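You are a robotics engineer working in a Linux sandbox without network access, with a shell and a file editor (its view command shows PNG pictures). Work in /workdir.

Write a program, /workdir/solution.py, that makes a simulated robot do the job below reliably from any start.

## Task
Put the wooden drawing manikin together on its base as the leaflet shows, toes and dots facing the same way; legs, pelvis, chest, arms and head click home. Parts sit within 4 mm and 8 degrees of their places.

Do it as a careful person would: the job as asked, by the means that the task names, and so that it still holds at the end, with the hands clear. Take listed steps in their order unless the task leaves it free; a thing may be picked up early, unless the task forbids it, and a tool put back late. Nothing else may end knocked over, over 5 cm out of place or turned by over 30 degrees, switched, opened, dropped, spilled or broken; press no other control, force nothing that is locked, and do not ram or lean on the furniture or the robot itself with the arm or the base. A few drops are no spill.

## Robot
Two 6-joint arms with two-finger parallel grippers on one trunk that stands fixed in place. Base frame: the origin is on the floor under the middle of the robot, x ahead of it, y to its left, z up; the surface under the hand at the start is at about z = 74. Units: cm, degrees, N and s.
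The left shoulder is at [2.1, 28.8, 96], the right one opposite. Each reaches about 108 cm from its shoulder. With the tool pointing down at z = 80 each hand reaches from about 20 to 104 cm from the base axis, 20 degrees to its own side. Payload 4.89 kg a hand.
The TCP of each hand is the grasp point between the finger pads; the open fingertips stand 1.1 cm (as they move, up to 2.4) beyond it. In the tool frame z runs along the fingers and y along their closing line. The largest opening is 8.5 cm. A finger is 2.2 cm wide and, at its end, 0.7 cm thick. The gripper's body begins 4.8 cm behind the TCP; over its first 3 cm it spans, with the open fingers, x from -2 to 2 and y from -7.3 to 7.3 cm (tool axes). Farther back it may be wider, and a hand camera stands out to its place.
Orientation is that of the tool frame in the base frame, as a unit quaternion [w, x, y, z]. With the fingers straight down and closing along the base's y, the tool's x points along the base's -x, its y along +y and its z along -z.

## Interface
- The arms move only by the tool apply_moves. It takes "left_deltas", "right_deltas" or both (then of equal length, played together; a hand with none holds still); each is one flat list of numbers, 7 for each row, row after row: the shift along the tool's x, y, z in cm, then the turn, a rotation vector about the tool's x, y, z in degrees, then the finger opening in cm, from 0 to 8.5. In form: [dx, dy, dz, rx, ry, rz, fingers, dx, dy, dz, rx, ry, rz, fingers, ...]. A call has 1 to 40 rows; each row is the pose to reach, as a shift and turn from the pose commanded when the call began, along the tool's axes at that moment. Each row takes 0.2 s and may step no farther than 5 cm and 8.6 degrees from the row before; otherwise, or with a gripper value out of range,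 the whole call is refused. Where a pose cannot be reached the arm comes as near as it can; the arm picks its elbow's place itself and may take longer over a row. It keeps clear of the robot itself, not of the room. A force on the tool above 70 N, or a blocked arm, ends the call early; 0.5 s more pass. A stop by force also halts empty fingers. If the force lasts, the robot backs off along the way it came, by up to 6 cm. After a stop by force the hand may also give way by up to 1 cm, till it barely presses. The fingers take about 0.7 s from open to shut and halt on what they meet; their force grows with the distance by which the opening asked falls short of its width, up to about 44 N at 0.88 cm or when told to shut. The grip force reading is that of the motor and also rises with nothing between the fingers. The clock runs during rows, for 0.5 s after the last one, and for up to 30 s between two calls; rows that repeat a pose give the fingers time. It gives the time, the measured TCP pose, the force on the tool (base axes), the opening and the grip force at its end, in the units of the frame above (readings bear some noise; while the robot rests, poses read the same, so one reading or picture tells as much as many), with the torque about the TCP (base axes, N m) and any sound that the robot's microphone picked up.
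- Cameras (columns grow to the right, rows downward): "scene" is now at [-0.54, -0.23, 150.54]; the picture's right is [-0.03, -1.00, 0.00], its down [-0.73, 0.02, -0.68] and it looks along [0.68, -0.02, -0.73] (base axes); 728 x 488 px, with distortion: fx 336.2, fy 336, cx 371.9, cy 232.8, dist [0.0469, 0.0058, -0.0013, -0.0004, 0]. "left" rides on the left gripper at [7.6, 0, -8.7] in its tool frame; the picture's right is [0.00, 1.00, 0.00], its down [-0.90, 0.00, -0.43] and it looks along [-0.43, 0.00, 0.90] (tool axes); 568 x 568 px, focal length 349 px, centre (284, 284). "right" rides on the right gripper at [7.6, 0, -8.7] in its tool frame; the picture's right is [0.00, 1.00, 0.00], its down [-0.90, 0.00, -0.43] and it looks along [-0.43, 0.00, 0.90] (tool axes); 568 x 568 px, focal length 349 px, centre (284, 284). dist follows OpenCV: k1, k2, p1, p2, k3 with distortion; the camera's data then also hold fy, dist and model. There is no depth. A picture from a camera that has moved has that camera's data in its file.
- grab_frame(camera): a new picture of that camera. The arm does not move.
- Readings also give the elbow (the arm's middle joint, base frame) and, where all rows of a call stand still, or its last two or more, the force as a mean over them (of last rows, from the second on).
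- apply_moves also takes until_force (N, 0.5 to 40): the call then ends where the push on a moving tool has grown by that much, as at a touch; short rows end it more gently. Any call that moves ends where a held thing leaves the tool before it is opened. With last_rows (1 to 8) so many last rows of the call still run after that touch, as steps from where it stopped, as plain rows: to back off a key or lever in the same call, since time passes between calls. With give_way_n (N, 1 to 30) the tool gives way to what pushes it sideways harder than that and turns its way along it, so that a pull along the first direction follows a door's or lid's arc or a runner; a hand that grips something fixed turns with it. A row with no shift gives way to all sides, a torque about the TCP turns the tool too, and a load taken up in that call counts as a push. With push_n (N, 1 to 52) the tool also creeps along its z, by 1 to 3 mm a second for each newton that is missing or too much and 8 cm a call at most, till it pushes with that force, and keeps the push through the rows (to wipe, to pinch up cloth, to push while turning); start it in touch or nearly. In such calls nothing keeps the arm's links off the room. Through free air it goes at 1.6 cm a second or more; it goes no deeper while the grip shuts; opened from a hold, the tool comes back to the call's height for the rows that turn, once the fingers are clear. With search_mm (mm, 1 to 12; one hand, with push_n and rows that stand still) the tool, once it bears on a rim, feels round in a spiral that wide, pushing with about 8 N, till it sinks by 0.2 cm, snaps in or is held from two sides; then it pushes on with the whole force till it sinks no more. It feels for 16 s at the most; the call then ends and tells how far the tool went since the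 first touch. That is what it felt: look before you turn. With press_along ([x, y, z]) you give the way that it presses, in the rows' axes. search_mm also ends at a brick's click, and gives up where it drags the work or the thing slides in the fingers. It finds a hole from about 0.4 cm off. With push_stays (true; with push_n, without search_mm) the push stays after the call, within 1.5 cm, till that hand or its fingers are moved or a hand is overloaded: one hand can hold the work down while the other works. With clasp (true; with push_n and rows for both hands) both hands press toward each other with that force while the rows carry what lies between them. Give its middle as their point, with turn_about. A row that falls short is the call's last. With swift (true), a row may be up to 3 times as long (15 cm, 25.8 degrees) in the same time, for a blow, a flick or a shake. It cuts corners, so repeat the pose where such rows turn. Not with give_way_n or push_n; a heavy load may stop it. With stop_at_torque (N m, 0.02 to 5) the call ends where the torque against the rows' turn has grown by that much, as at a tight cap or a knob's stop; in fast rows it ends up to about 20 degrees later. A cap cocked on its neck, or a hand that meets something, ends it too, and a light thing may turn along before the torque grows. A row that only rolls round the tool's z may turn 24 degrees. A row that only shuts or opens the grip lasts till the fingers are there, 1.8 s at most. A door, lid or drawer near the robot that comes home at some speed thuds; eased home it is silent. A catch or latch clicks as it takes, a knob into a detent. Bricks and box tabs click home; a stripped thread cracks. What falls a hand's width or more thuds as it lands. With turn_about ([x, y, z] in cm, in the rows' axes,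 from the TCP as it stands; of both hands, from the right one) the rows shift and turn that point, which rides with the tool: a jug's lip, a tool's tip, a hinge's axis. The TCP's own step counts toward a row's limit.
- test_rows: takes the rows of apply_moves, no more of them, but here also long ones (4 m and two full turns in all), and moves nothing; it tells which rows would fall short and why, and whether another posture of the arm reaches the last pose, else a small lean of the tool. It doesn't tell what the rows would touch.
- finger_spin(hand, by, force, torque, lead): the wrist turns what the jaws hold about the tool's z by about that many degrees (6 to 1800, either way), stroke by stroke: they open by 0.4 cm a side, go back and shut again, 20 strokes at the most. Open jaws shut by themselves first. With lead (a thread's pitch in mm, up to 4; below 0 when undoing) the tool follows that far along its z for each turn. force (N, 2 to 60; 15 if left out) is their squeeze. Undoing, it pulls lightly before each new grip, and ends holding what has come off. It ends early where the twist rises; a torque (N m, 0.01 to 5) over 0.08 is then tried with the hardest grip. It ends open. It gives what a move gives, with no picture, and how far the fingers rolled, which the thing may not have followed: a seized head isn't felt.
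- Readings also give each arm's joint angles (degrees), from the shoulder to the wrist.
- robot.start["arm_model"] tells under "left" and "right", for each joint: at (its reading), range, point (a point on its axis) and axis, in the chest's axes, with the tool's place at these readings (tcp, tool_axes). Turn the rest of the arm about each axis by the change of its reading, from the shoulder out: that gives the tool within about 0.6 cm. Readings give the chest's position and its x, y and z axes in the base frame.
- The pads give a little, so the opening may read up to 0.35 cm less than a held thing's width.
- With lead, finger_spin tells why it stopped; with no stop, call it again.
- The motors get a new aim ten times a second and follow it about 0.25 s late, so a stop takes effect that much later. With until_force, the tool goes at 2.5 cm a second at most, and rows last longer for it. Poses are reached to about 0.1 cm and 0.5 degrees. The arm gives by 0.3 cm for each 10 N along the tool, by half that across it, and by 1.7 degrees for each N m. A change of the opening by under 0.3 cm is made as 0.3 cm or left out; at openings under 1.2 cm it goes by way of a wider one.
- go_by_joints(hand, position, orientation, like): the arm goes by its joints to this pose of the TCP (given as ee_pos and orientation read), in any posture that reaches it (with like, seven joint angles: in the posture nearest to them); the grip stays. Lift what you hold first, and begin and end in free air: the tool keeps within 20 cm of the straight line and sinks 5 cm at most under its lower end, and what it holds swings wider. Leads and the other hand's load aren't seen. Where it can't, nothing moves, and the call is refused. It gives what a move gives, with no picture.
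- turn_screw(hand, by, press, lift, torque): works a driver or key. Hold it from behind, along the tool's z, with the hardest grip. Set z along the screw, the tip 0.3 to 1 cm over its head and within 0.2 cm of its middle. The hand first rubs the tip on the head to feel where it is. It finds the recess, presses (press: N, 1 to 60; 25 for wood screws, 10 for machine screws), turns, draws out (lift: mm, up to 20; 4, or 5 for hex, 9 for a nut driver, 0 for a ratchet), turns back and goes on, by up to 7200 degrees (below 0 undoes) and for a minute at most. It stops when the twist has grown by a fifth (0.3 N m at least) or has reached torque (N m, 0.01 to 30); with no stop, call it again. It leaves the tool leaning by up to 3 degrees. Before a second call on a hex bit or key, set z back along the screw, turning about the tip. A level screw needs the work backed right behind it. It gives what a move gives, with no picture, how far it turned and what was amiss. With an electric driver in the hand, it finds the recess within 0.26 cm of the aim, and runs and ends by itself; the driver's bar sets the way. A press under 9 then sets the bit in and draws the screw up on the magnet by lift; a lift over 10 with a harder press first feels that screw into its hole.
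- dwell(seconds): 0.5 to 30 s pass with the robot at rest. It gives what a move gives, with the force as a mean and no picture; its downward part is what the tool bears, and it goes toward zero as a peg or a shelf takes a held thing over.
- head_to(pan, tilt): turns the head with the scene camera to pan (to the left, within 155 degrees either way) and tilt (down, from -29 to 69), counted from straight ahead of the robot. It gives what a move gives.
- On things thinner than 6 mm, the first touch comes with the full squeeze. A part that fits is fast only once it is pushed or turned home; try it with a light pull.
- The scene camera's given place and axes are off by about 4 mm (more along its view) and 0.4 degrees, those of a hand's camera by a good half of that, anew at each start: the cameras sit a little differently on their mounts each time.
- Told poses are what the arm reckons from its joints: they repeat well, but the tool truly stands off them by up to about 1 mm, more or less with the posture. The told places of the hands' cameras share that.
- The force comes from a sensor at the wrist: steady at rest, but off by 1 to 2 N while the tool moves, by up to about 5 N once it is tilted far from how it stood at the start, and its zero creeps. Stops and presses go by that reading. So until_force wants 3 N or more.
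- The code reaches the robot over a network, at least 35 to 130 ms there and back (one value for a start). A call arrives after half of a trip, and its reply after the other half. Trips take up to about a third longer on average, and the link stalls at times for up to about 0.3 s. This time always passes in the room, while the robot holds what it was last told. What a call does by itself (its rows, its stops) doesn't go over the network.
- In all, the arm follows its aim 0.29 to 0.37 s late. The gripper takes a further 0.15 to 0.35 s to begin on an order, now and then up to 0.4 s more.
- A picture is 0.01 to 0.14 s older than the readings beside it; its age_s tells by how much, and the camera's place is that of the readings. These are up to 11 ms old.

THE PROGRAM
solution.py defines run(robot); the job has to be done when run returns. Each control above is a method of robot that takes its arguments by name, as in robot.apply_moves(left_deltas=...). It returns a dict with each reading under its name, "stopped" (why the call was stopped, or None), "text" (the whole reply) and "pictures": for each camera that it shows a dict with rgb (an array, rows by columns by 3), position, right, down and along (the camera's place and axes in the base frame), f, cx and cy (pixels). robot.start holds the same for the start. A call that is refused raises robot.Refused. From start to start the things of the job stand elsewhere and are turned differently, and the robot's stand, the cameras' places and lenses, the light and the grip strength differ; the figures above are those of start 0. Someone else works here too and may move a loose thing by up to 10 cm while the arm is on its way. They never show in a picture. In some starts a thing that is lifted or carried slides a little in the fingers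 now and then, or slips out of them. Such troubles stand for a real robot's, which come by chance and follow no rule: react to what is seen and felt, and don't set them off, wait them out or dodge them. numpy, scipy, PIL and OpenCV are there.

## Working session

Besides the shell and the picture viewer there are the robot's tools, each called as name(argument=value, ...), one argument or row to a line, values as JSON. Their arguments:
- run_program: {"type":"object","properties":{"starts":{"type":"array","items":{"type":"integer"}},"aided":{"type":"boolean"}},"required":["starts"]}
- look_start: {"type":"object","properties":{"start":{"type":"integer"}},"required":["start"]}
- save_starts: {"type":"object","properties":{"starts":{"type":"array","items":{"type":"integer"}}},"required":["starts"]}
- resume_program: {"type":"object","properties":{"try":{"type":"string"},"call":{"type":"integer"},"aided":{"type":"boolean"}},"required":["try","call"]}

Start 0 reads:
time_s: 0.0
left_ee_pos: [54.3, 13.8, 108.05]
left_orientation: [0.0, 0.0, 1.0, -0.001]
left_contact_force: [0.0, 0.0, 0.0]
left_wrist_torque: [0.0, 0.0, 0.0]
left_gripper_width: 8.5
left_grasp_force: 0.1
left_joint angles: [16.4, 7.5, 0.0, 91.2, 98.7, 89.9, 16.4]
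left_elbow: [11.09, 39.79, 138.1]
right_ee_pos: [55.8, -35.51, 105.92]
right_orientation: [0.0, 0.0, 1.0, 0.0]
right_contact_force: [0.0, 0.0, 0.0]
right_wrist_torque: [0.0, 0.0, 0.0]
right_gripper_width: 8.5
right_grasp_force: 0.0
right_joint angles: [-8.0, 0.2, 0.0, 102.1, 102.3, 90.0, -8.0]
right_elbow: [6.21, -41.3, 138.49]
chest position: [0.01, 0.0, 95.99]
chest axes: [[1.0, -0.0002, 0.0], [0.0002, 1.0, 0.0], [0.0, 0.0, 1.0]]
head pan, tilt: [-1.7, 46.9]
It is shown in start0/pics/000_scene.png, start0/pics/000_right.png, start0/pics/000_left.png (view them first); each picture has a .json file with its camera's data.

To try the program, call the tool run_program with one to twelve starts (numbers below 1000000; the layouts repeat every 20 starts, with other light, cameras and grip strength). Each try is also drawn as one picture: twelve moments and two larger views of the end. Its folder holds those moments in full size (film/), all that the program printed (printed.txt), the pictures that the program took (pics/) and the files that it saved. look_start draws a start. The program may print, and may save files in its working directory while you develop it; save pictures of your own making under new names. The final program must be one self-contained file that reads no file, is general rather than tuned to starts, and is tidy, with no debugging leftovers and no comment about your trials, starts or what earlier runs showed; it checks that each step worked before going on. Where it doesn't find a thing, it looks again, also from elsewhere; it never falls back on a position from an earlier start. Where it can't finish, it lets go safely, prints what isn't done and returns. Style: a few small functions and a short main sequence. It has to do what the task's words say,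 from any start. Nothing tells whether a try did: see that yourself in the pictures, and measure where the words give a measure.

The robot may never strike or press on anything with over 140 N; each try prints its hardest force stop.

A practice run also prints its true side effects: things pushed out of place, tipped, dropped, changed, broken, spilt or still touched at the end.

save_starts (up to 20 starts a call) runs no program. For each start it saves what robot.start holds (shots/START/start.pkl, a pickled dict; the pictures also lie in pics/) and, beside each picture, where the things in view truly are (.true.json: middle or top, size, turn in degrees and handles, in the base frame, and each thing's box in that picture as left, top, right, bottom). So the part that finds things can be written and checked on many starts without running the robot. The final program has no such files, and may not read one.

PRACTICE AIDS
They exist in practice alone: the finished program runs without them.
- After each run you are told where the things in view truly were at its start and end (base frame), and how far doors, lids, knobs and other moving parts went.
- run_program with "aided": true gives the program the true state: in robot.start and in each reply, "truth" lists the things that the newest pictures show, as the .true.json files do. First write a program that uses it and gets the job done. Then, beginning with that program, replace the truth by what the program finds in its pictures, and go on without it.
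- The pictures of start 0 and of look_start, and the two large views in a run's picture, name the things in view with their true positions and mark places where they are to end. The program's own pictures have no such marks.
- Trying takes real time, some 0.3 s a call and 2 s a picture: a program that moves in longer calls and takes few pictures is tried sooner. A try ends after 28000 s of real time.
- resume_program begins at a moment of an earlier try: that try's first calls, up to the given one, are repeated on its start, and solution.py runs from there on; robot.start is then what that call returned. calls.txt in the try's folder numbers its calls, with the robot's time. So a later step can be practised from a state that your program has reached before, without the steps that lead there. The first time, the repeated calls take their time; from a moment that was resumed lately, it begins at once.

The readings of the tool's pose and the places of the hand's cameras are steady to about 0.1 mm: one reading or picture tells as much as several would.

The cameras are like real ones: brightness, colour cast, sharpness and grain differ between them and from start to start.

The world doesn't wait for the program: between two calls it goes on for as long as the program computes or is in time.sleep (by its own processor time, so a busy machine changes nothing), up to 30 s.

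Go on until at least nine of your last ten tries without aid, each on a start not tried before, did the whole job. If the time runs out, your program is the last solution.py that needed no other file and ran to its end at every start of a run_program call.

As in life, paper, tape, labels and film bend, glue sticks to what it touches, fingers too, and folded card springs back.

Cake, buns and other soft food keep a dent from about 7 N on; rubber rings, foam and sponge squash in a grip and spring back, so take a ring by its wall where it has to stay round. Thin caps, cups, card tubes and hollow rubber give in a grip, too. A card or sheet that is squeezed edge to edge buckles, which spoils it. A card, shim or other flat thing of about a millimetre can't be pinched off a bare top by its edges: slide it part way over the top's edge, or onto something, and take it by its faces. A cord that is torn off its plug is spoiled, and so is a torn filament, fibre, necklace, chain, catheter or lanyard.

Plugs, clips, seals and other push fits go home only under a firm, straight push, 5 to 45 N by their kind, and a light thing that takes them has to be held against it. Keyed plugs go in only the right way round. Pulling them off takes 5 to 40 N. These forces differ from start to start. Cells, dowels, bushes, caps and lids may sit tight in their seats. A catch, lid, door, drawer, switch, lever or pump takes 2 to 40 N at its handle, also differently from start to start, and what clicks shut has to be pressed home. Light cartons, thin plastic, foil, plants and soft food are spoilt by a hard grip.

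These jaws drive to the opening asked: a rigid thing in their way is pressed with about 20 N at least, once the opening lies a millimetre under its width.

```bash
cd /workdir && ls -laR . | head -50 && cat start0/pics/*.json && nproc && free -g && python3 -c "import cv2, scipy, numpy; print(cv2.__version__, scipy.__version__, numpy.__version__)"
```

```text
.:
total 16
drwxr-xr-x  4 agent agent 4096 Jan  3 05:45 .
drwxr-xr-x 22 root  root  4096 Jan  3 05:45 ..
drwxr-xr-x  2 agent agent 4096 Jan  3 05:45 pics
drwxr-xr-x  3 agent agent 4096 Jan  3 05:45 start0

./pics:
total 8
drwxr-xr-x 2 agent agent 4096 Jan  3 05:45 .
drwxr-xr-x 4 agent agent 4096 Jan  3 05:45 ..

./start0:
total 12
drwxr-xr-x 3 agent agent 4096 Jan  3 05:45 .
drwxr-xr-x 4 agent agent 4096 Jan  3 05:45 ..
drwxr-xr-x 2 agent agent 4096 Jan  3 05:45 pics

./start0/pics:
total 1296
drwxr-xr-x 2 agent agent   4096 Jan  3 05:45 .
drwxr-xr-x 3 agent agent   4096 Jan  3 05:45 ..
-rw-r--r-- 1 agent agent    193 Jan  1  1970 000_left.json
-rw-r--r-- 1 agent agent 363230 Jan  1  1970 000_left.png
-rw-r--r-- 1 agent agent    196 Jan  1  1970 000_right.json
-rw-r--r-- 1 agent agent 366018 Jan  1  1970 000_right.png
-rw-r--r-- 1 agent agent    274 Jan  1  1970 000_scene.json
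-rw-r--r-- 1 agent agent 570124 Jan  1  1970 000_scene.png
{"position": [46.67, 13.76, 116.82], "right": [0.0003, 1.0, -0.001], "down": [0.9032, 0.0001, 0.4293], "along": [0.4293, -0.0011, -0.9032], "f": 348.6, "cx": 284.0, "cy": 284.0, "age_s": 0.055}{"position": [48.29, -35.51, 114.67], "right": [0.0003, 1.0, -0.0003], "down": [0.9032, -0.0002, 0.4292], "along": [0.4292, -0.0003, -0.9032], "f": 348.6, "cx": 284.0, "cy": 284.0, "age_s": 0.037}{"position": [-0.54, -0.23, 150.54], "right": [-0.0293, -0.9996, 0.0], "down": [-0.7302, 0.0214, -0.6829], "along": [0.6826, -0.02, -0.7305], "f": 336.2, "cx": 371.9, "cy": 232.8, "fy": 336.0, "dist": [0.0469, 0.0058, -0.0013, -0.0004, 0], "model": "radial", "age_s": 0.021}2
               total        used        free      shared  buff/cache   available
Mem:               3           0           3           0           0           3
Swap:              0           0           0
4.12.0 1.16.1 2.3.5
```

View /workdir/start0/pics/000_scene.png

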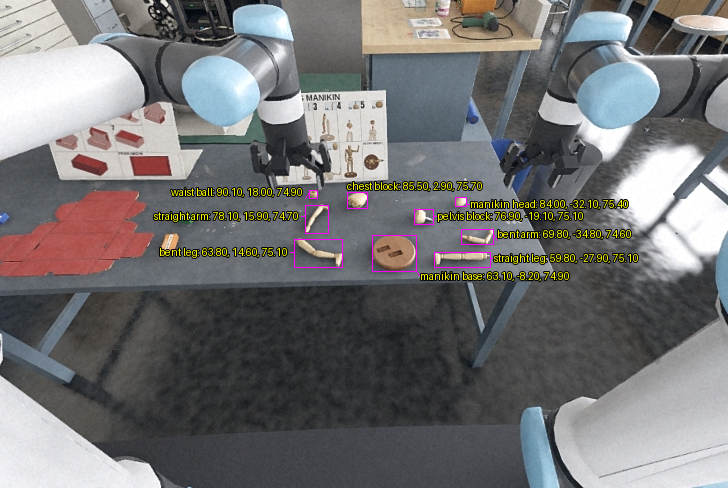

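View /workdir/start0/pics/000_right.png

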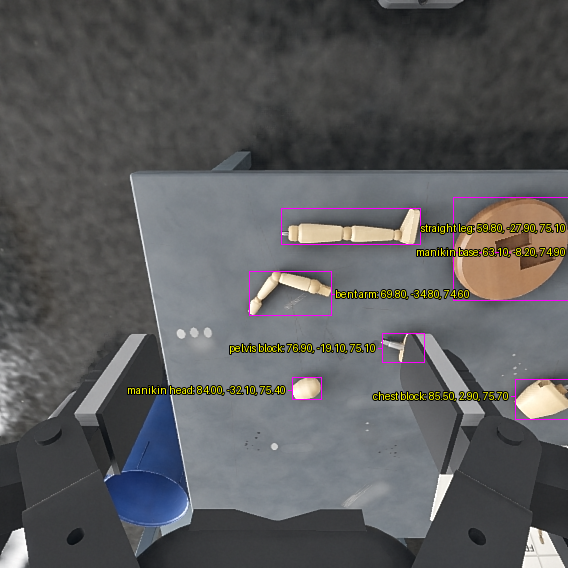

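View /workdir/start0/pics/000_left.png

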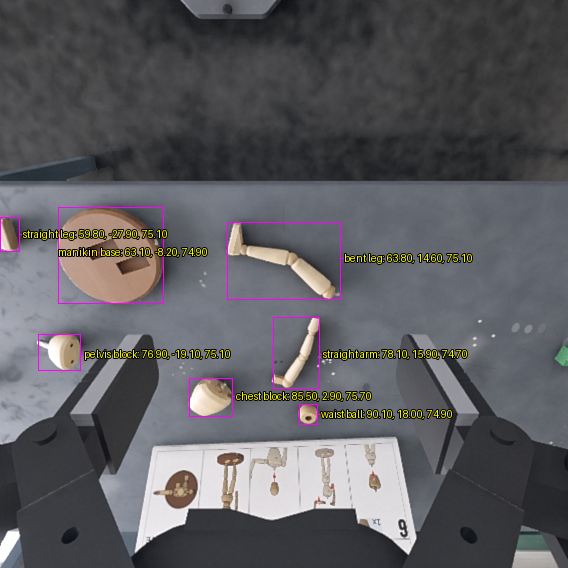

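save_starts(
  starts=[0,1,2,3,4,5,6,7,8,9],
)

```text
shots/0: start.pkl, pics/000_scene.true.json, pics/000_right.true.json, pics/000_left.true.json
shots/1: start.pkl, pics/000_scene.true.json, pics/000_right.true.json, pics/000_left.true.json
shots/2: start.pkl, pics/000_scene.true.json, pics/000_right.true.json, pics/000_left.true.json
shots/3: start.pkl, pics/000_scene.true.json, pics/000_right.true.json, pics/000_left.true.json
shots/4: start.pkl, pics/000_scene.true.json, pics/000_right.true.json, pics/000_left.true.json
shots/5: start.pkl, pics/000_scene.true.json, pics/000_right.true.json, pics/000_left.true.json
shots/6: start.pkl, pics/000_scene.true.json, pics/000_right.true.json, pics/000_left.true.json
shots/7: start.pkl, pics/000_scene.true.json, pics/000_right.true.json, pics/000_left.true.json
shots/8: start.pkl, pics/000_scene.true.json, pics/000_right.true.json, pics/000_left.true.json
shots/9: start.pkl, pics/000_scene.true.json, pics/000_right.true.json, pics/000_left.true.json
```

look_start(
  start=1,
)

```text
time_s: 0.0
left_ee_pos: [60.72, 29.79, 103.53]
left_orientation: [-0.001, -0.001, 1.0, 0.0]
left_contact_force: [0.0, 0.0, 0.0]
left_wrist_torque: [0.0, 0.0, 0.0]
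left_gripper_width: 8.52
left_grasp_force: 0.0
left_joint angles: [-1.3, 9.0, 0.0, 96.1, 105.0, 90.0, -1.1]
left_elbow: [12.68, 41.4, 138.0]
right_ee_pos: [59.07, -30.18, 107.9]
right_orientation: [0.001, 0.0, 1.0, 0.0]
right_contact_force: [0.0, 0.0, 0.0]
right_wrist_torque: [0.0, 0.0, 0.0]
right_gripper_width: 8.52
right_grasp_force: 0.0
right_joint angles: [-1.7, 5.4, 0.0, 93.8, 99.2, 90.0, -1.8]
right_elbow: [10.0, -41.41, 138.3]
chest position: [-0.0, 0.01, 96.0]
chest axes: [[1.0, -0.0002, 0.0], [0.0002, 1.0, 0.0], [0.0, 0.0, 1.0]]
head pan, tilt: [2.7, 42.7]
pictures: runs/002_start1/pics/000_scene.png, runs/002_start1/pics/000_right.png, runs/002_start1/pics/000_left.png
```

```bash
cd /workdir && ls -R shots/0 && cat shots/0/pics/000_scene.true.json && echo && python3 -c "
import pickle
d=pickle.load(open('shots/0/start.pkl','rb'))
for k,v in d.items():
    if k=='pictures':
        for c,p in v.items(): print(c,{a:(b if a!='rgb' else b.shape) for a,b in p.items()})
    else: print(k,repr(v))
"
```

```text
shots/0:
pics
start.pkl

shots/0/pics:
000_left.json
000_left.png
000_left.true.json
000_right.json
000_right.png
000_right.true.json
000_scene.json
000_scene.png
000_scene.true.json
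{"time_s": 0.0, "things": [{"name": "manikin base", "centre": [63.1, -8.2, 74.9], "size": [12.8, 12.8, 1.8], "yaw": -161.0, "tilt": 0, "foot_top_z": [74.0, 75.8], "box": [372, 235, 416, 271]}, {"name": "waist ball", "centre": [90.1, 18.0, 74.9], "size": [3.0, 3.0, 1.9], "yaw": -12.0, "tilt": 0, "foot_top_z": [74.0, 75.9], "box": [309, 190, 317, 198]}, {"name": "straight leg", "centre": [59.8, -27.9, 75.1], "size": [2.2, 4.2, 15.7], "yaw": -92.0, "tilt": 89, "foot_top_z": [73.8, 76.3], "box": [434, 252, 490, 267]}, {"name": "bent leg", "centre": [63.8, 14.6, 75.1], "size": [2.2, 6.6, 15.7], "yaw": -106.0, "tilt": 89, "foot_top_z": [73.8, 76.3], "box": [294, 239, 342, 267]}, {"name": "pelvis block", "centre": [76.9, -19.1, 75.1], "size": [5.4, 3.3, 5.7], "yaw": -11.0, "tilt": 106, "foot_top_z": [72.6, 77.7], "box": [414, 209, 433, 224]}, {"name": "chest block", "centre": [85.5, 2.9, 75.7], "size": [5.6, 3.5, 7.3], "yaw": -131.0, "tilt": 85, "foot_top_z": [73.6, 77.8], "box": [347, 192, 367, 208]}, {"name": "straight arm", "centre": [78.1, 15.9, 74.7], "size": [3.9, 1.7, 12.7], "yaw": -107.0, "tilt": 88, "foot_top_z": [73.6, 75.7], "box": [305, 205, 328, 233]}, {"name": "bent arm", "centre": [69.8, -34.8, 74.6], "size": [9.1, 1.7, 7.7], "yaw": -110.0, "tilt": 94, "foot_top_z": [73.4, 75.8], "box": [461, 229, 493, 244]}, {"name": "manikin head", "centre": [84.0, -32.1, 75.4], "size": [3.0, 3.0, 4.0], "yaw": -139.0, "tilt": 86, "foot_top_z": [73.4, 77.3], "box": [455, 197, 466, 206]}]}
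stopped None
text 'time_s: 0.0\nleft_ee_pos: [54.3, 13.8, 108.05]\nleft_orientation: [0.0, 0.0, 1.0, -0.001]\nleft_contact_force: [0.0, 0.0, 0.0]\nleft_wrist_torque: [0.0, 0.0, 0.0]\nleft_gripper_width: 8.5\nleft_grasp_force: 0.1\nleft_joint angles: [16.4, 7.5, 0.0, 91.2, 98.7, 89.9, 16.4]\nleft_elbow: [11.09, 39.79, 138.1]\nright_ee_pos: [55.8, -35.51, 105.92]\nright_orientation: [0.0, 0.0, 1.0, 0.0]\nright_contact_force: [0.0, 0.0, 0.0]\nright_wrist_torque: [0.0, 0.0, 0.0]\nright_gripper_width: 8.5\nright_grasp_force: 0.0\nright_joint angles: [-8.0, 0.2, 0.0, 102.1, 102.3, 90.0, -8.0]\nright_elbow: [6.21, -41.3, 138.49]\nchest position: [0.01, 0.0, 95.99]\nchest axes: [[1.0, -0.0002, 0.0], [0.0002, 1.0, 0.0], [0.0, 0.0, 1.0]]\nhead pan, tilt: [-1.7, 46.9]'
time_s 0.0
left_ee_pos [54.3, 13.8, 108.05]
left_orientation [0.0, 0.0, 1.0, -0.001]
left_contact_force [0.0, 0.0, 0.0]
left_wrist_torque [0.0, 0.0, 0.0]
left_gripper_width 8.5
left_grasp_force 0.1
left_joint angles [16.4, 7.5, 0.0, 91.2, 98.7, 89.9, 16.4]
left_elbow [11.09, 39.79, 138.1]
right_ee_pos [55.8, -35.51, 105.92]
right_orientation [0.0, 0.0, 1.0, 0.0]
right_contact_force [0.0, 0.0, 0.0]
right_wrist_torque [0.0, 0.0, 0.0]
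right_gripper_width 8.5
right_grasp_force 0.0
right_joint angles [-8.0, 0.2, 0.0, 102.1, 102.3, 90.0, -8.0]
right_elbow [6.21, -41.3, 138.49]
chest position [0.01, 0.0, 95.99]
chest axes [[1.0, -0.0002, 0.0], [0.0002, 1.0, 0.0], [0.0, 0.0, 1.0]]
head pan, tilt [-1.7, 46.9]
scene {'position': array([ -0.54,  -0.23, 150.54]), 'right': array([-0.0293, -0.9996,  0.    ]), 'down': array([-0.7302,  0.0214, -0.6829]), 'along': array([ 0.6826, -0.02  , -0.7305]), 'f': 336.2, 'cx': 371.9, 'cy': 232.8, 'fy': 336.0, 'dist': array([ 0.0469,  0.0058, -0.0013, -0.0004,  0.    ]), 'model': 'radial', 'age_s': 0.021, 'rgb': (488, 728, 3)}
right {'position': array([ 48.29, -35.51, 114.67]), 'right': array([ 3.e-04,  1.e+00, -3.e-04]), 'down': array([ 9.032e-01, -2.000e-04,  4.292e-01]), 'along': array([ 4.292e-01, -3.000e-04, -9.032e-01]), 'f': 348.6, 'cx': 284.0, 'cy': 284.0, 'age_s': 0.037, 'rgb': (568, 568, 3)}
left {'position': array([ 46.67,  13.76, 116.82]), 'right': array([ 3.e-04,  1.e+00, -1.e-03]), 'down': array([9.032e-01, 1.000e-04, 4.293e-01]), 'along': array([ 0.4293, -0.0011, -0.9032]), 'f': 348.6, 'cx': 284.0, 'cy': 284.0, 'age_s': 0.055, 'rgb': (568, 568, 3)}
arm_model {'left': {'at': [16.38, 7.48, 0.0, 91.17, 98.65, 89.95, 16.37], 'range': [[-170.0, 170.0], [-95.0, 112.0], [0.0, 0.0], [2.0, 164.0], [-66.0, 273.0], [-170.0, 170.0], [-175.0, 175.0]], 'point': [[6.0, 42.0, 0.0], [2.11, 28.76, 0.0], [2.11, 28.76, 0.0], [11.11, 39.77, 42.14], [48.29, 28.84, 36.24], [44.71, 16.65, 36.24], [54.3, 13.83, 26.24]], 'axis': [[0.0, 0.0, -1.0], [0.282, 0.9594, 0.0], [0.0, 0.0, 0.0], [0.282, 0.9594, 0.0], [-0.282, -0.9594, 0.0], [0.9594, -0.282, 0.0], [0.0003, 0.0009, 1.0]], 'slides': [False, False, False, False, False, False, False], 'tcp': [54.3, 13.81, 12.04], 'tool_axes': [[-1.0,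 0.0001, 0.0003], [0.0001, 1.0, -0.0009], [-0.0003, -0.0009, -1.0]]}, 'right': {'at': [-8.01, 0.2, 0.0, 102.14, 102.3, 90.02, -8.01], 'range': [[-170.0, 170.0], [-95.0, 112.0], [0.0, 0.0], [2.0, 164.0], [-66.0, 273.0], [-170.0, 170.0], [-175.0, 175.0]], 'point': [[6.0, -42.0, 0.0], [7.92, -28.33, 0.0], [7.92, -28.33, 0.0], [6.24, -41.33, 42.5], [44.17, -46.66, 34.13], [45.93, -34.09, 34.13], [55.83, -35.48, 24.12]], 'axis': [[0.0, 0.0, 1.0], [0.1393, 0.9902, 0.0], [0.0, 0.0, 0.0], [0.1393, 0.9902, 0.0], [-0.1393, -0.9902, 0.0], [-0.9902, 0.1393, 0.0006], [-0.0006, -0.0003, -1.0]], 'slides': [False, False, False, False, False, False, False], 'tcp': [55.82, -35.49, 9.92], 'tool_axes': [[-1.0, 0.0, 0.0006], [0.0, 1.0, -0.0003], [-0.0006, -0.0003, -1.0]]}}
```

View /workdir/runs/002_start1/pics/000_scene.png

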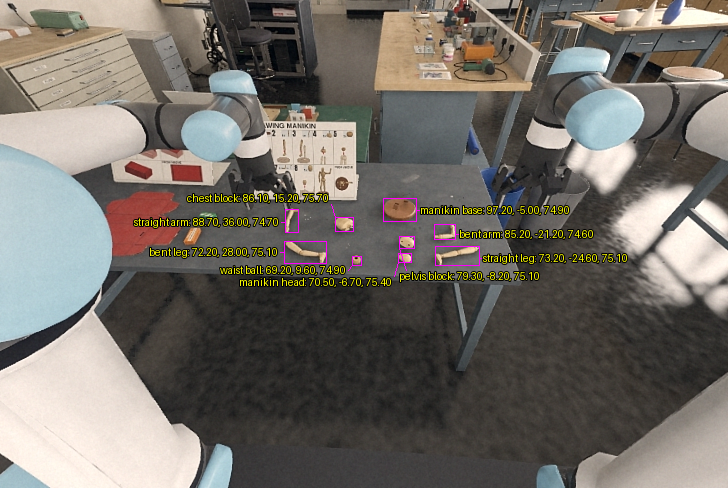

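```bash
cd /workdir && python3 -c "
import json,pickle
for s in range(10):
    d=pickle.load(open(f'shots/{s}/start.pkl','rb'))
    print('start',s,d['left_ee_pos'],d['right_ee_pos'],d['head pan, tilt'])
    T={}
    for c in ['scene','left','right']:
        for t in json.load(open(f'shots/{s}/pics/000_{c}.true.json'))['things']: T[t['name']]=t
    for n,t in T.items(): print('   %-14s'%n,{k:v for k,v in t.items() if k not in('name','box')})
"
python3 -c "
from PIL import Image
W=Image.new('RGB',(728*2,488*3))
for i,s in enumerate([2,3,4,5,6,7]):
    W.paste(Image.open(f'shots/{s}/pics/000_scene.png'),(728*(i%2),488*(i//2)))
W.save('pics/m.png')"
```

```text
start 0 [54.3, 13.8, 108.05] [55.8, -35.51, 105.92] [-1.7, 46.9]
   manikin base   {'centre': [63.1, -8.2, 74.9], 'size': [12.8, 12.8, 1.8], 'yaw': -161.0, 'tilt': 0, 'foot_top_z': [74.0, 75.8]}
   waist ball     {'centre': [90.1, 18.0, 74.9], 'size': [3.0, 3.0, 1.9], 'yaw': -12.0, 'tilt': 0, 'foot_top_z': [74.0, 75.9]}
   straight leg   {'centre': [59.8, -27.9, 75.1], 'size': [2.2, 4.2, 15.7], 'yaw': -92.0, 'tilt': 89, 'foot_top_z': [73.8, 76.3]}
   bent leg       {'centre': [63.8, 14.6, 75.1], 'size': [2.2, 6.6, 15.7], 'yaw': -106.0, 'tilt': 89, 'foot_top_z': [73.8, 76.3]}
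   pelvis block   {'centre': [76.9, -19.1, 75.1], 'size': [5.4, 3.3, 5.7], 'yaw': -11.0, 'tilt': 106, 'foot_top_z': [72.6, 77.7]}
   chest block    {'centre': [85.5, 2.9, 75.7], 'size': [5.6, 3.5, 7.3], 'yaw': -131.0, 'tilt': 85, 'foot_top_z': [73.6, 77.8]}
   straight arm   {'centre': [78.1, 15.9, 74.7], 'size': [3.9, 1.7, 12.7], 'yaw': -107.0, 'tilt': 88, 'foot_top_z': [73.6, 75.7]}
   bent arm       {'centre': [69.8, -34.8, 74.6], 'size': [9.1, 1.7, 7.7], 'yaw': -110.0, 'tilt': 94, 'foot_top_z': [73.4, 75.8]}
   manikin head   {'centre': [84.0, -32.1, 75.4], 'size': [3.0, 3.0, 4.0], 'yaw': -139.0, 'tilt': 86, 'foot_top_z': [73.4, 77.3]}
start 1 [60.72, 29.79, 103.53] [59.07, -30.18, 107.9] [2.7, 42.7]
   manikin base   {'centre': [97.2, -5.0, 74.9], 'size': [12.8, 12.8, 1.8], 'yaw': 74.0, 'tilt': 0, 'foot_top_z': [74.0, 75.8]}
   waist ball     {'centre': [69.2, 9.6, 74.9], 'size': [3.0, 3.0, 1.9], 'yaw': -158.0, 'tilt': 0, 'foot_top_z': [74.0, 75.9]}
   straight leg   {'centre': [73.2, -24.6, 75.1], 'size': [2.2, 4.2, 15.7], 'yaw': -72.0, 'tilt': 89, 'foot_top_z': [73.8, 76.3]}
   bent leg       {'centre': [72.2, 28.0, 75.1], 'size': [2.2, 6.6, 15.7], 'yaw': -99.0, 'tilt': 89, 'foot_top_z': [73.8, 76.3]}
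   pelvis block   {'centre': [79.3, -8.2, 75.1], 'size': [5.4, 3.3, 5.7], 'yaw': 60.0, 'tilt': 106, 'foot_top_z': [72.6, 77.7]}
   chest block    {'centre': [86.1, 15.2, 75.7], 'size': [5.6, 3.5, 7.3], 'yaw': -37.0, 'tilt': 85, 'foot_top_z': [73.6, 77.8]}
   straight arm   {'centre': [88.7, 36.0, 74.7], 'size': [3.9, 1.7, 12.7], 'yaw': -83.0, 'tilt': 88, 'foot_top_z': [73.6, 75.7]}
   bent arm       {'centre': [85.2, -21.2, 74.6], 'size': [9.1, 1.7, 7.7], 'yaw': -81.0, 'tilt': 94, 'foot_top_z': [73.4, 75.8]}
   manikin head   {'centre': [70.5, -6.7, 75.4], 'size': [3.0, 3.0, 4.0], 'yaw': -15.0, 'tilt': 86, 'foot_top_z': [73.4, 77.3]}
start 2 [65.39, 31.64, 106.34] [64.02, -29.05, 104.68] [4.1, 45.7]
   manikin base   {'centre': [71.7, 4.3, 74.9], 'size': [12.8, 12.8, 1.8], 'yaw': -72.0, 'tilt': 0, 'foot_top_z': [74.0, 75.8]}
   waist ball     {'centre': [87.7, 10.3, 74.9], 'size': [3.0, 3.0, 1.9], 'yaw': 54.0, 'tilt': 0, 'foot_top_z': [74.0, 75.9]}
   straight leg   {'centre': [68.7, -20.2, 75.1], 'size': [2.2, 4.2, 15.7], 'yaw': -110.0, 'tilt': 89, 'foot_top_z': [73.8, 76.3]}
   bent leg       {'centre': [67.3, 25.0, 75.1], 'size': [2.2, 6.6, 15.7], 'yaw': -99.0, 'tilt': 89, 'foot_top_z': [73.8, 76.3]}
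   pelvis block   {'centre': [92.6, -15.4, 75.1], 'size': [5.4, 3.3, 5.7], 'yaw': -180.0, 'tilt': 106, 'foot_top_z': [72.6, 77.7]}
   chest block    {'centre': [86.6, -1.9, 75.7], 'size': [5.6, 3.5, 7.3], 'yaw': 178.0, 'tilt': 85, 'foot_top_z': [73.6, 77.8]}
   straight arm   {'centre': [84.8, 29.8, 74.7], 'size': [3.9, 1.7, 12.7], 'yaw': -105.0, 'tilt': 88, 'foot_top_z': [73.6, 75.7]}
   bent arm       {'centre': [82.9, -27.7, 74.6], 'size': [9.1, 1.7, 7.7], 'yaw': -51.0, 'tilt': 94, 'foot_top_z': [73.4, 75.8]}
   manikin head   {'centre': [82.8, -11.7, 75.4], 'size': [3.0, 3.0, 4.0], 'yaw': 113.0, 'tilt': 86, 'foot_top_z': [73.4, 77.3]}
start 3 [64.22, 41.76, 108.03] [54.66, -12.21, 103.82] [1.8, 44.6]
   manikin base   {'centre': [67.6, 7.5, 74.9], 'size': [12.8, 12.8, 1.8], 'yaw': -77.0, 'tilt': 0, 'foot_top_z': [74.0, 75.8]}
   waist ball     {'centre': [76.6, 38.2, 74.9], 'size': [3.0, 3.0, 1.9], 'yaw': 11.0, 'tilt': 0, 'foot_top_z': [74.0, 75.9]}
   straight leg   {'centre': [65.0, -14.7, 75.1], 'size': [2.2, 4.2, 15.7], 'yaw': -92.0, 'tilt': 89, 'foot_top_z': [73.8, 76.3]}
   bent leg       {'centre': [64.4, 29.9, 75.1], 'size': [2.2, 6.6, 15.7], 'yaw': -101.0, 'tilt': 89, 'foot_top_z': [73.8, 76.3]}
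   pelvis block   {'centre': [90.3, -0.1, 75.1], 'size': [5.4, 3.3, 5.7], 'yaw': 153.0, 'tilt': 106, 'foot_top_z': [72.6, 77.7]}
   chest block    {'centre': [90.9, 18.6, 75.7], 'size': [5.6, 3.5, 7.3], 'yaw': 177.0, 'tilt': 85, 'foot_top_z': [73.6, 77.8]}
   straight arm   {'centre': [84.0, 32.6, 74.7], 'size': [3.9, 1.7, 12.7], 'yaw': -92.0, 'tilt': 88, 'foot_top_z': [73.6, 75.7]}
   bent arm       {'centre': [76.0, -22.0, 74.6], 'size': [9.1, 1.7, 7.7], 'yaw': -105.0, 'tilt': 94, 'foot_top_z': [73.4, 75.8]}
   manikin head   {'centre': [88.7, 6.3, 75.4], 'size': [3.0, 3.0, 4.0], 'yaw': -84.0, 'tilt': 86, 'foot_top_z': [73.4, 77.3]}
start 4 [58.39, 18.49, 105.15] [55.05, -28.7, 100.44] [-0.2, 44.4]
   manikin base   {'centre': [76.8, 5.1, 74.9], 'size': [12.8, 12.8, 1.8], 'yaw': -163.0, 'tilt': 0, 'foot_top_z': [74.0, 75.8]}
   waist ball     {'centre': [63.9, 39.8, 74.9], 'size': [3.0, 3.0, 1.9], 'yaw': -110.0, 'tilt': 0, 'foot_top_z': [74.0, 75.9]}
   straight leg   {'centre': [65.2, -23.6, 75.1], 'size': [2.2, 4.2, 15.7], 'yaw': -90.0, 'tilt': 89, 'foot_top_z': [73.8, 76.3]}
   bent leg       {'centre': [66.6, 26.1, 75.1], 'size': [2.2, 6.6, 15.7], 'yaw': -97.0, 'tilt': 89, 'foot_top_z': [73.8, 76.3]}
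   pelvis block   {'centre': [94.5, -10.3, 75.1], 'size': [5.4, 3.3, 5.7], 'yaw': -101.0, 'tilt': 106, 'foot_top_z': [72.6, 77.7]}
   chest block    {'centre': [90.8, 15.2, 75.7], 'size': [5.6, 3.5, 7.3], 'yaw': -148.0, 'tilt': 85, 'foot_top_z': [73.6, 77.8]}
   straight arm   {'centre': [88.4, 35.4, 74.7], 'size': [3.9, 1.7, 12.7], 'yaw': -59.0, 'tilt': 88, 'foot_top_z': [73.6, 75.7]}
   bent arm       {'centre': [77.8, -24.1, 74.6], 'size': [9.1, 1.7, 7.7], 'yaw': -48.0, 'tilt': 94, 'foot_top_z': [73.4, 75.8]}
   manikin head   {'centre': [76.0, -36.3, 75.4], 'size': [3.0, 3.0, 4.0], 'yaw': 87.0, 'tilt': 86, 'foot_top_z': [73.4, 77.3]}
start 5 [52.3, 20.32, 103.91] [53.77, -25.97, 106.31] [-1.8, 45.1]
   manikin base   {'centre': [70.4, -1.5, 74.9], 'size': [12.8, 12.8, 1.8], 'yaw': 162.0, 'tilt': 0, 'foot_top_z': [74.0, 75.8]}
   waist ball     {'centre': [89.0, -18.6, 74.9], 'size': [3.0, 3.0, 1.9], 'yaw': -89.0, 'tilt': 0, 'foot_top_z': [74.0, 75.9]}
   straight leg   {'centre': [59.4, -24.5, 75.1], 'size': [2.2, 4.2, 15.7], 'yaw': -89.0, 'tilt': 89, 'foot_top_z': [73.8, 76.3]}
   bent leg       {'centre': [66.2, 24.2, 75.1], 'size': [2.2, 6.6, 15.7], 'yaw': -88.0, 'tilt': 89, 'foot_top_z': [73.8, 76.3]}
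   pelvis block   {'centre': [79.3, -16.0, 75.1], 'size': [5.4, 3.3, 5.7], 'yaw': 147.0, 'tilt': 106, 'foot_top_z': [72.6, 77.7]}
   chest block    {'centre': [87.4, 16.6, 75.7], 'size': [5.6, 3.5, 7.3], 'yaw': 127.0, 'tilt': 85, 'foot_top_z': [73.6, 77.8]}
   straight arm   {'centre': [85.6, 25.8, 74.7], 'size': [3.9, 1.7, 12.7], 'yaw': -88.0, 'tilt': 88, 'foot_top_z': [73.6, 75.7]}
   bent arm       {'centre': [67.3, -22.2, 74.6], 'size': [9.1, 1.7, 7.7], 'yaw': -88.0, 'tilt': 94, 'foot_top_z': [73.4, 75.8]}
   manikin head   {'centre': [86.3, -3.2, 75.4], 'size': [3.0, 3.0, 4.0], 'yaw': -158.0, 'tilt': 86, 'foot_top_z': [73.4, 77.3]}
start 6 [59.33, 27.25, 105.24] [51.98, -20.99, 108.55] [5.0, 46.5]
   manikin base   {'centre': [77.1, 9.3, 74.9], 'size': [12.8, 12.8, 1.8], 'yaw': 178.0, 'tilt': 0, 'foot_top_z': [74.0, 75.8]}
   waist ball     {'centre': [75.6, 22.3, 74.9], 'size': [3.0, 3.0, 1.9], 'yaw': -8.0, 'tilt': 0, 'foot_top_z': [74.0, 75.9]}
   straight leg   {'centre': [61.9, -23.4, 75.1], 'size': [2.2, 4.2, 15.7], 'yaw': -94.0, 'tilt': 89, 'foot_top_z': [73.8, 76.3]}
   bent leg       {'centre': [64.8, 22.3, 75.1], 'size': [2.2, 6.6, 15.7], 'yaw': -84.0, 'tilt': 89, 'foot_top_z': [73.8, 76.3]}
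   pelvis block   {'centre': [76.3, -6.6, 75.1], 'size': [5.4, 3.3, 5.7], 'yaw': 82.0, 'tilt': 106, 'foot_top_z': [72.6, 77.7]}
   chest block    {'centre': [63.6, 41.2, 75.7], 'size': [5.6, 3.5, 7.3], 'yaw': 138.0, 'tilt': 85, 'foot_top_z': [73.6, 77.8]}
   straight arm   {'centre': [77.8, 37.9, 74.7], 'size': [3.9, 1.7, 12.7], 'yaw': -114.0, 'tilt': 88, 'foot_top_z': [73.6, 75.7]}
   bent arm       {'centre': [83.7, -23.6, 74.6], 'size': [9.1, 1.7, 7.7], 'yaw': -91.0, 'tilt': 94, 'foot_top_z': [73.4, 75.8]}
   manikin head   {'centre': [64.0, 0.6, 75.4], 'size': [3.0, 3.0, 4.0], 'yaw': -50.0, 'tilt': 86, 'foot_top_z': [73.4, 77.3]}
start 7 [54.44, 13.28, 106.33] [63.28, -38.58, 106.43] [-4.3, 45.6]
   manikin base   {'centre': [76.3, -3.6, 74.9], 'size': [12.8, 12.8, 1.8], 'yaw': 13.0, 'tilt': 0, 'foot_top_z': [74.0, 75.8]}
   waist ball     {'centre': [69.9, -18.5, 74.9], 'size': [3.0, 3.0, 1.9], 'yaw': -5.0, 'tilt': 0, 'foot_top_z': [74.0, 75.9]}
   straight leg   {'centre': [59.4, -27.3, 75.1], 'size': [2.2, 4.2, 15.7], 'yaw': -92.0, 'tilt': 89, 'foot_top_z': [73.8, 76.3]}
   bent leg       {'centre': [62.8, 15.9, 75.1], 'size': [2.2, 6.6, 15.7], 'yaw': -95.0, 'tilt': 89, 'foot_top_z': [73.8, 76.3]}
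   pelvis block   {'centre': [62.4, -4.5, 75.1], 'size': [5.4, 3.3, 5.7], 'yaw': -47.0, 'tilt': 106, 'foot_top_z': [72.6, 77.7]}
   chest block    {'centre': [90.5, -3.8, 75.7], 'size': [5.6, 3.5, 7.3], 'yaw': 54.0, 'tilt': 85, 'foot_top_z': [73.6, 77.8]}
   straight arm   {'centre': [81.7, 21.6, 74.7], 'size': [3.9, 1.7, 12.7], 'yaw': -93.0, 'tilt': 88, 'foot_top_z': [73.6, 75.7]}
   bent arm       {'centre': [68.5, -32.6, 74.6], 'size': [9.1, 1.7, 7.7], 'yaw': -70.0, 'tilt': 94, 'foot_top_z': [73.4, 75.8]}
   manikin head   {'centre': [86.2, -15.2, 75.4], 'size': [3.0, 3.0, 4.0], 'yaw': 121.0, 'tilt': 86, 'foot_top_z': [73.4, 77.3]}
start 8 [54.77, 11.68, 101.55] [58.74, -29.9, 108.46] [-18.4, 47.9]
   manikin base   {'centre': [81.2, -16.7, 74.9], 'size': [12.8, 12.8, 1.8], 'yaw': -134.0, 'tilt': 0, 'foot_top_z': [74.0, 75.8]}
   waist ball     {'centre': [62.3, -0.9, 74.9], 'size': [3.0, 3.0, 1.9], 'yaw': 112.0, 'tilt': 0, 'foot_top_z': [74.0, 75.9]}
   straight leg   {'centre': [68.1, -40.1, 75.1], 'size': [2.2, 4.2, 15.7], 'yaw': -53.0, 'tilt': 89, 'foot_top_z': [73.8, 76.3]}
   bent leg       {'centre': [69.0, 15.3, 75.1], 'size': [2.2, 6.6, 15.7], 'yaw': -97.0, 'tilt': 89, 'foot_top_z': [73.8, 76.3]}
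   pelvis block   {'centre': [98.8, -7.9, 75.1], 'size': [5.4, 3.3, 5.7], 'yaw': 42.0, 'tilt': 106, 'foot_top_z': [72.6, 77.7]}
   chest block    {'centre': [82.5, 8.6, 75.7], 'size': [5.6, 3.5, 7.3], 'yaw': -63.0, 'tilt': 85, 'foot_top_z': [73.6, 77.8]}
   straight arm   {'centre': [87.5, 19.0, 74.7], 'size': [3.9, 1.7, 12.7], 'yaw': -73.0, 'tilt': 88, 'foot_top_z': [73.6, 75.7]}
   bent arm       {'centre': [89.7, -42.0, 74.6], 'size': [9.1, 1.7, 7.7], 'yaw': -104.0, 'tilt': 94, 'foot_top_z': [73.4, 75.8]}
   manikin head   {'centre': [65.8, -23.1, 75.4], 'size': [3.0, 3.0, 4.0], 'yaw': 127.0, 'tilt': 86, 'foot_top_z': [73.4, 77.3]}
start 9 [63.63, 31.46, 106.46] [63.43, -24.24, 102.33] [6.1, 45.7]
   manikin base   {'centre': [69.3, 8.7, 74.9], 'size': [12.8, 12.8, 1.8], 'yaw': 79.0, 'tilt': 0, 'foot_top_z': [74.0, 75.8]}
   waist ball     {'centre': [62.9, -4.4, 74.9], 'size': [3.0, 3.0, 1.9], 'yaw': 153.0, 'tilt': 0, 'foot_top_z': [74.0, 75.9]}
   straight leg   {'centre': [64.9, -18.7, 75.1], 'size': [2.2, 4.2, 15.7], 'yaw': -101.0, 'tilt': 89, 'foot_top_z': [73.8, 76.3]}
   bent leg       {'centre': [62.0, 27.4, 75.1], 'size': [2.2, 6.6, 15.7], 'yaw': -99.0, 'tilt': 89, 'foot_top_z': [73.8, 76.3]}
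   pelvis block   {'centre': [89.5, -19.0, 75.1], 'size': [5.4, 3.3, 5.7], 'yaw': 52.0, 'tilt': 106, 'foot_top_z': [72.6, 77.7]}
   chest block    {'centre': [74.0, 50.1, 75.7], 'size': [5.6, 3.5, 7.3], 'yaw': -50.0, 'tilt': 85, 'foot_top_z': [73.6, 77.8]}
   straight arm   {'centre': [75.7, 27.8, 74.7], 'size': [3.9, 1.7, 12.7], 'yaw': -91.0, 'tilt': 88, 'foot_top_z': [73.6, 75.7]}
   bent arm       {'centre': [78.2, -22.1, 74.6], 'size': [9.1, 1.7, 7.7], 'yaw': -94.0, 'tilt': 94, 'foot_top_z': [73.4, 75.8]}
   manikin head   {'centre': [82.3, 14.7, 75.4], 'size': [3.0, 3.0, 4.0], 'yaw': 81.0, 'tilt': 86, 'foot_top_z': [73.4, 77.3]}
```

View /workdir/pics/m.png

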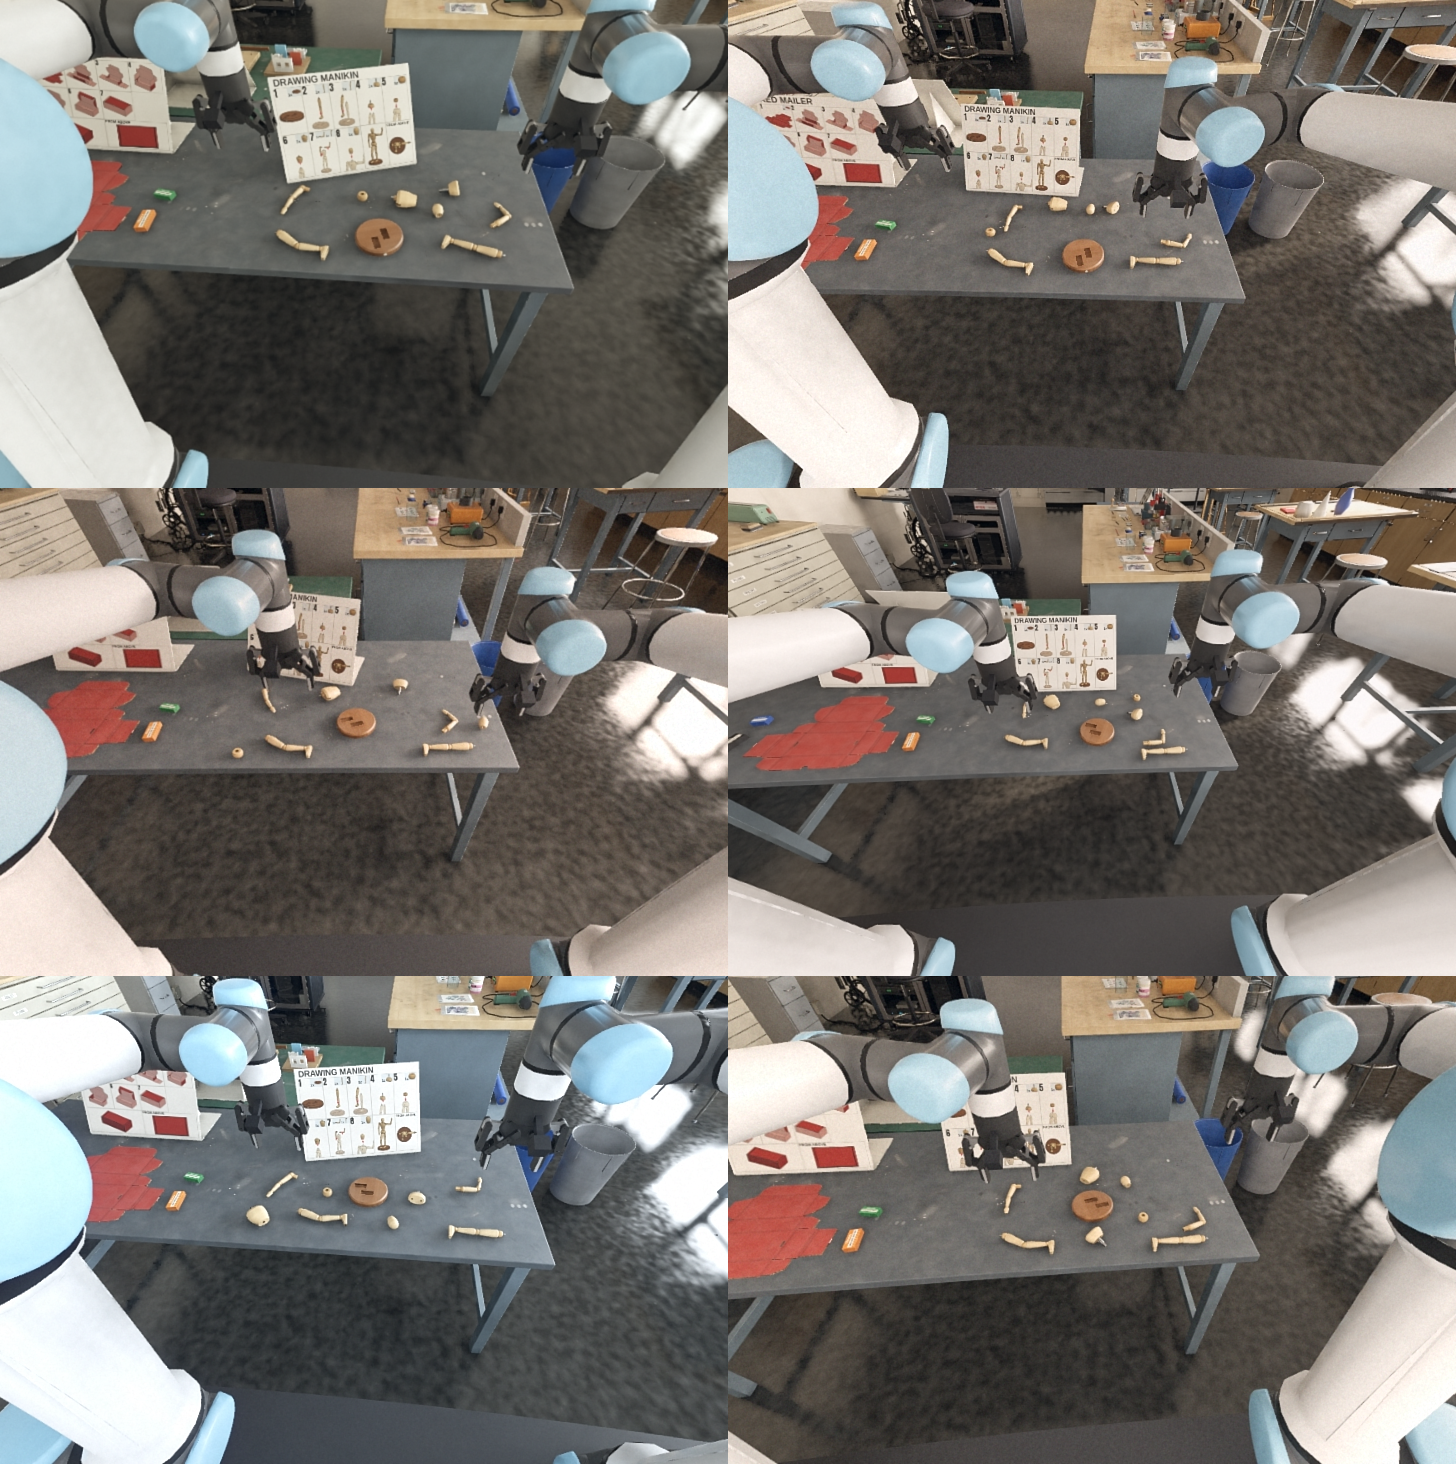

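```bash
mkdir -p /workdir/dev && cd /workdir && cat > dev/lib0.py <<'EOF'
import numpy as np, cv2, pickle
from scipy.spatial.transform import Rotation as Rot

CAM_AT = np.array([7.6, 0, -8.7])
CAM_R = np.array([[0, 1, 0], [-0.9032, 0, -0.4293], [-0.4293, 0, 0.9032]]).T

def unit(v):
    v = np.asarray(v, float); return v / np.linalg.norm(v)
def pose(R, p):
    T = np.eye(4); T[:3, :3] = R; T[:3, 3] = p; return T
def rot(axis, deg):
    return Rot.from_rotvec(unit(axis) * np.radians(deg)).as_matrix()
DOWN = np.diag([-1., 1, -1])

class Bot:
    def __init__(s, robot):
        s.r = robot; s.last = robot.start
        s.cmd = {h: s.tcp(h) for h in ('left', 'right')}
        s.grip = {h: min(8.5, s.last[h + '_gripper_width']) for h in ('left', 'right')}
        s.log = []
    def tcp(s, h):
        q = s.last[h + '_orientation']
        return pose(Rot.from_quat([q[1], q[2], q[3], q[0]]).as_matrix(), s.last[h + '_ee_pos'])
    def move(s, h, T, grip=None, step=4.0, turn=8.0, hold=0, **kw):
        if grip is not None: s.grip[h] = grip
        while True:
            D = np.linalg.inv(s.cmd[h]) @ T
            rv = np.degrees(Rot.from_matrix(D[:3, :3]).as_rotvec())
            n = max(1, int(np.ceil(max(np.linalg.norm(D[:3, 3]) / step, np.linalg.norm(rv) / turn))))
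            m = min(n, 40 - hold)
            rows = [list(D[:3, 3] * k / n) + list(rv * k / n) + [s.grip[h]] for k in list(range(1, m + 1)) + [m] * hold]
            s.last = s.r.apply_moves(**{h + '_deltas': [float(x) for r in rows for x in r]}, **kw)
            if s.last['stopped']:
                print('STOP', s.last['stopped']); s.cmd[h] = s.tcp(h); return s.last
            s.cmd[h] = s.cmd[h] @ pose(Rot.from_rotvec(np.radians(rv * m / n)).as_matrix(), D[:3, 3] * m / n)
            if m == n: return s.last
    def err(s, h):
        D = np.linalg.inv(s.cmd[h]) @ s.tcp(h)
        return np.round(s.tcp(h)[:3, 3] - s.cmd[h][:3, 3], 3), np.round(np.degrees(Rot.from_matrix(D[:3, :3]).as_rotvec()), 2)
    def snap(s, cam, tag=''):
        r = s.r.grab_frame(camera=cam)
        p = r['pictures'][cam]
        s.log.append(dict(tag=tag, cam=cam, pic=p, truth=r.get('truth'), tcp={h: s.tcp(h) for h in ('left', 'right')}))
        return p
    def save(s):
        pickle.dump(s.log, open('log.pkl', 'wb'))

def view_pose(target, dist, az, el, up_px=0):
    """tool pose whose camera looks at target along azimuth az, el degrees below level."""
    R = rot([0, 0, 1], az) @ rot([0, 1, 0], -(90 - el - 25.42 + np.degrees(np.arctan(up_px / 349)))) @ DOWN
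    d = rot([0, 0, 1], az) @ np.array([np.cos(np.radians(el)), 0, -np.sin(np.radians(el))])
    return pose(R, np.asarray(target, float) - d * dist - R @ CAM_AT)
EOF
cat > dev/e1.py <<'EOF'
def run(robot):
    b = Bot(robot)
    print([m for m in dir(robot) if not m.startswith('_')])
    print(robot.start.get('truth'))
    T = {t['name']: t for t in robot.start['truth']} if isinstance(robot.start['truth'], list) else None
    r = b.move('left', view_pose([102, 10, 88], 45, 0, 25, 90))
    print(r['text']); print(r.keys(), r['pictures'].keys()); print(b.err('left'))
    b.snap('left', 'leaf')
    for z, x in ((95, 104), (82, 100)):
        for y in (22, 10, -2):
            b.move('left', view_pose([x, y, z], 22, 0, 30 if z > 90 else 40, 80)); print(b.err('left'), b.last['left_joint angles'])
            b.snap('left', 'leaf')
    b.save()
EOF
cat dev/lib0.py dev/e1.py > solution.py
```

```text
(no output)
```

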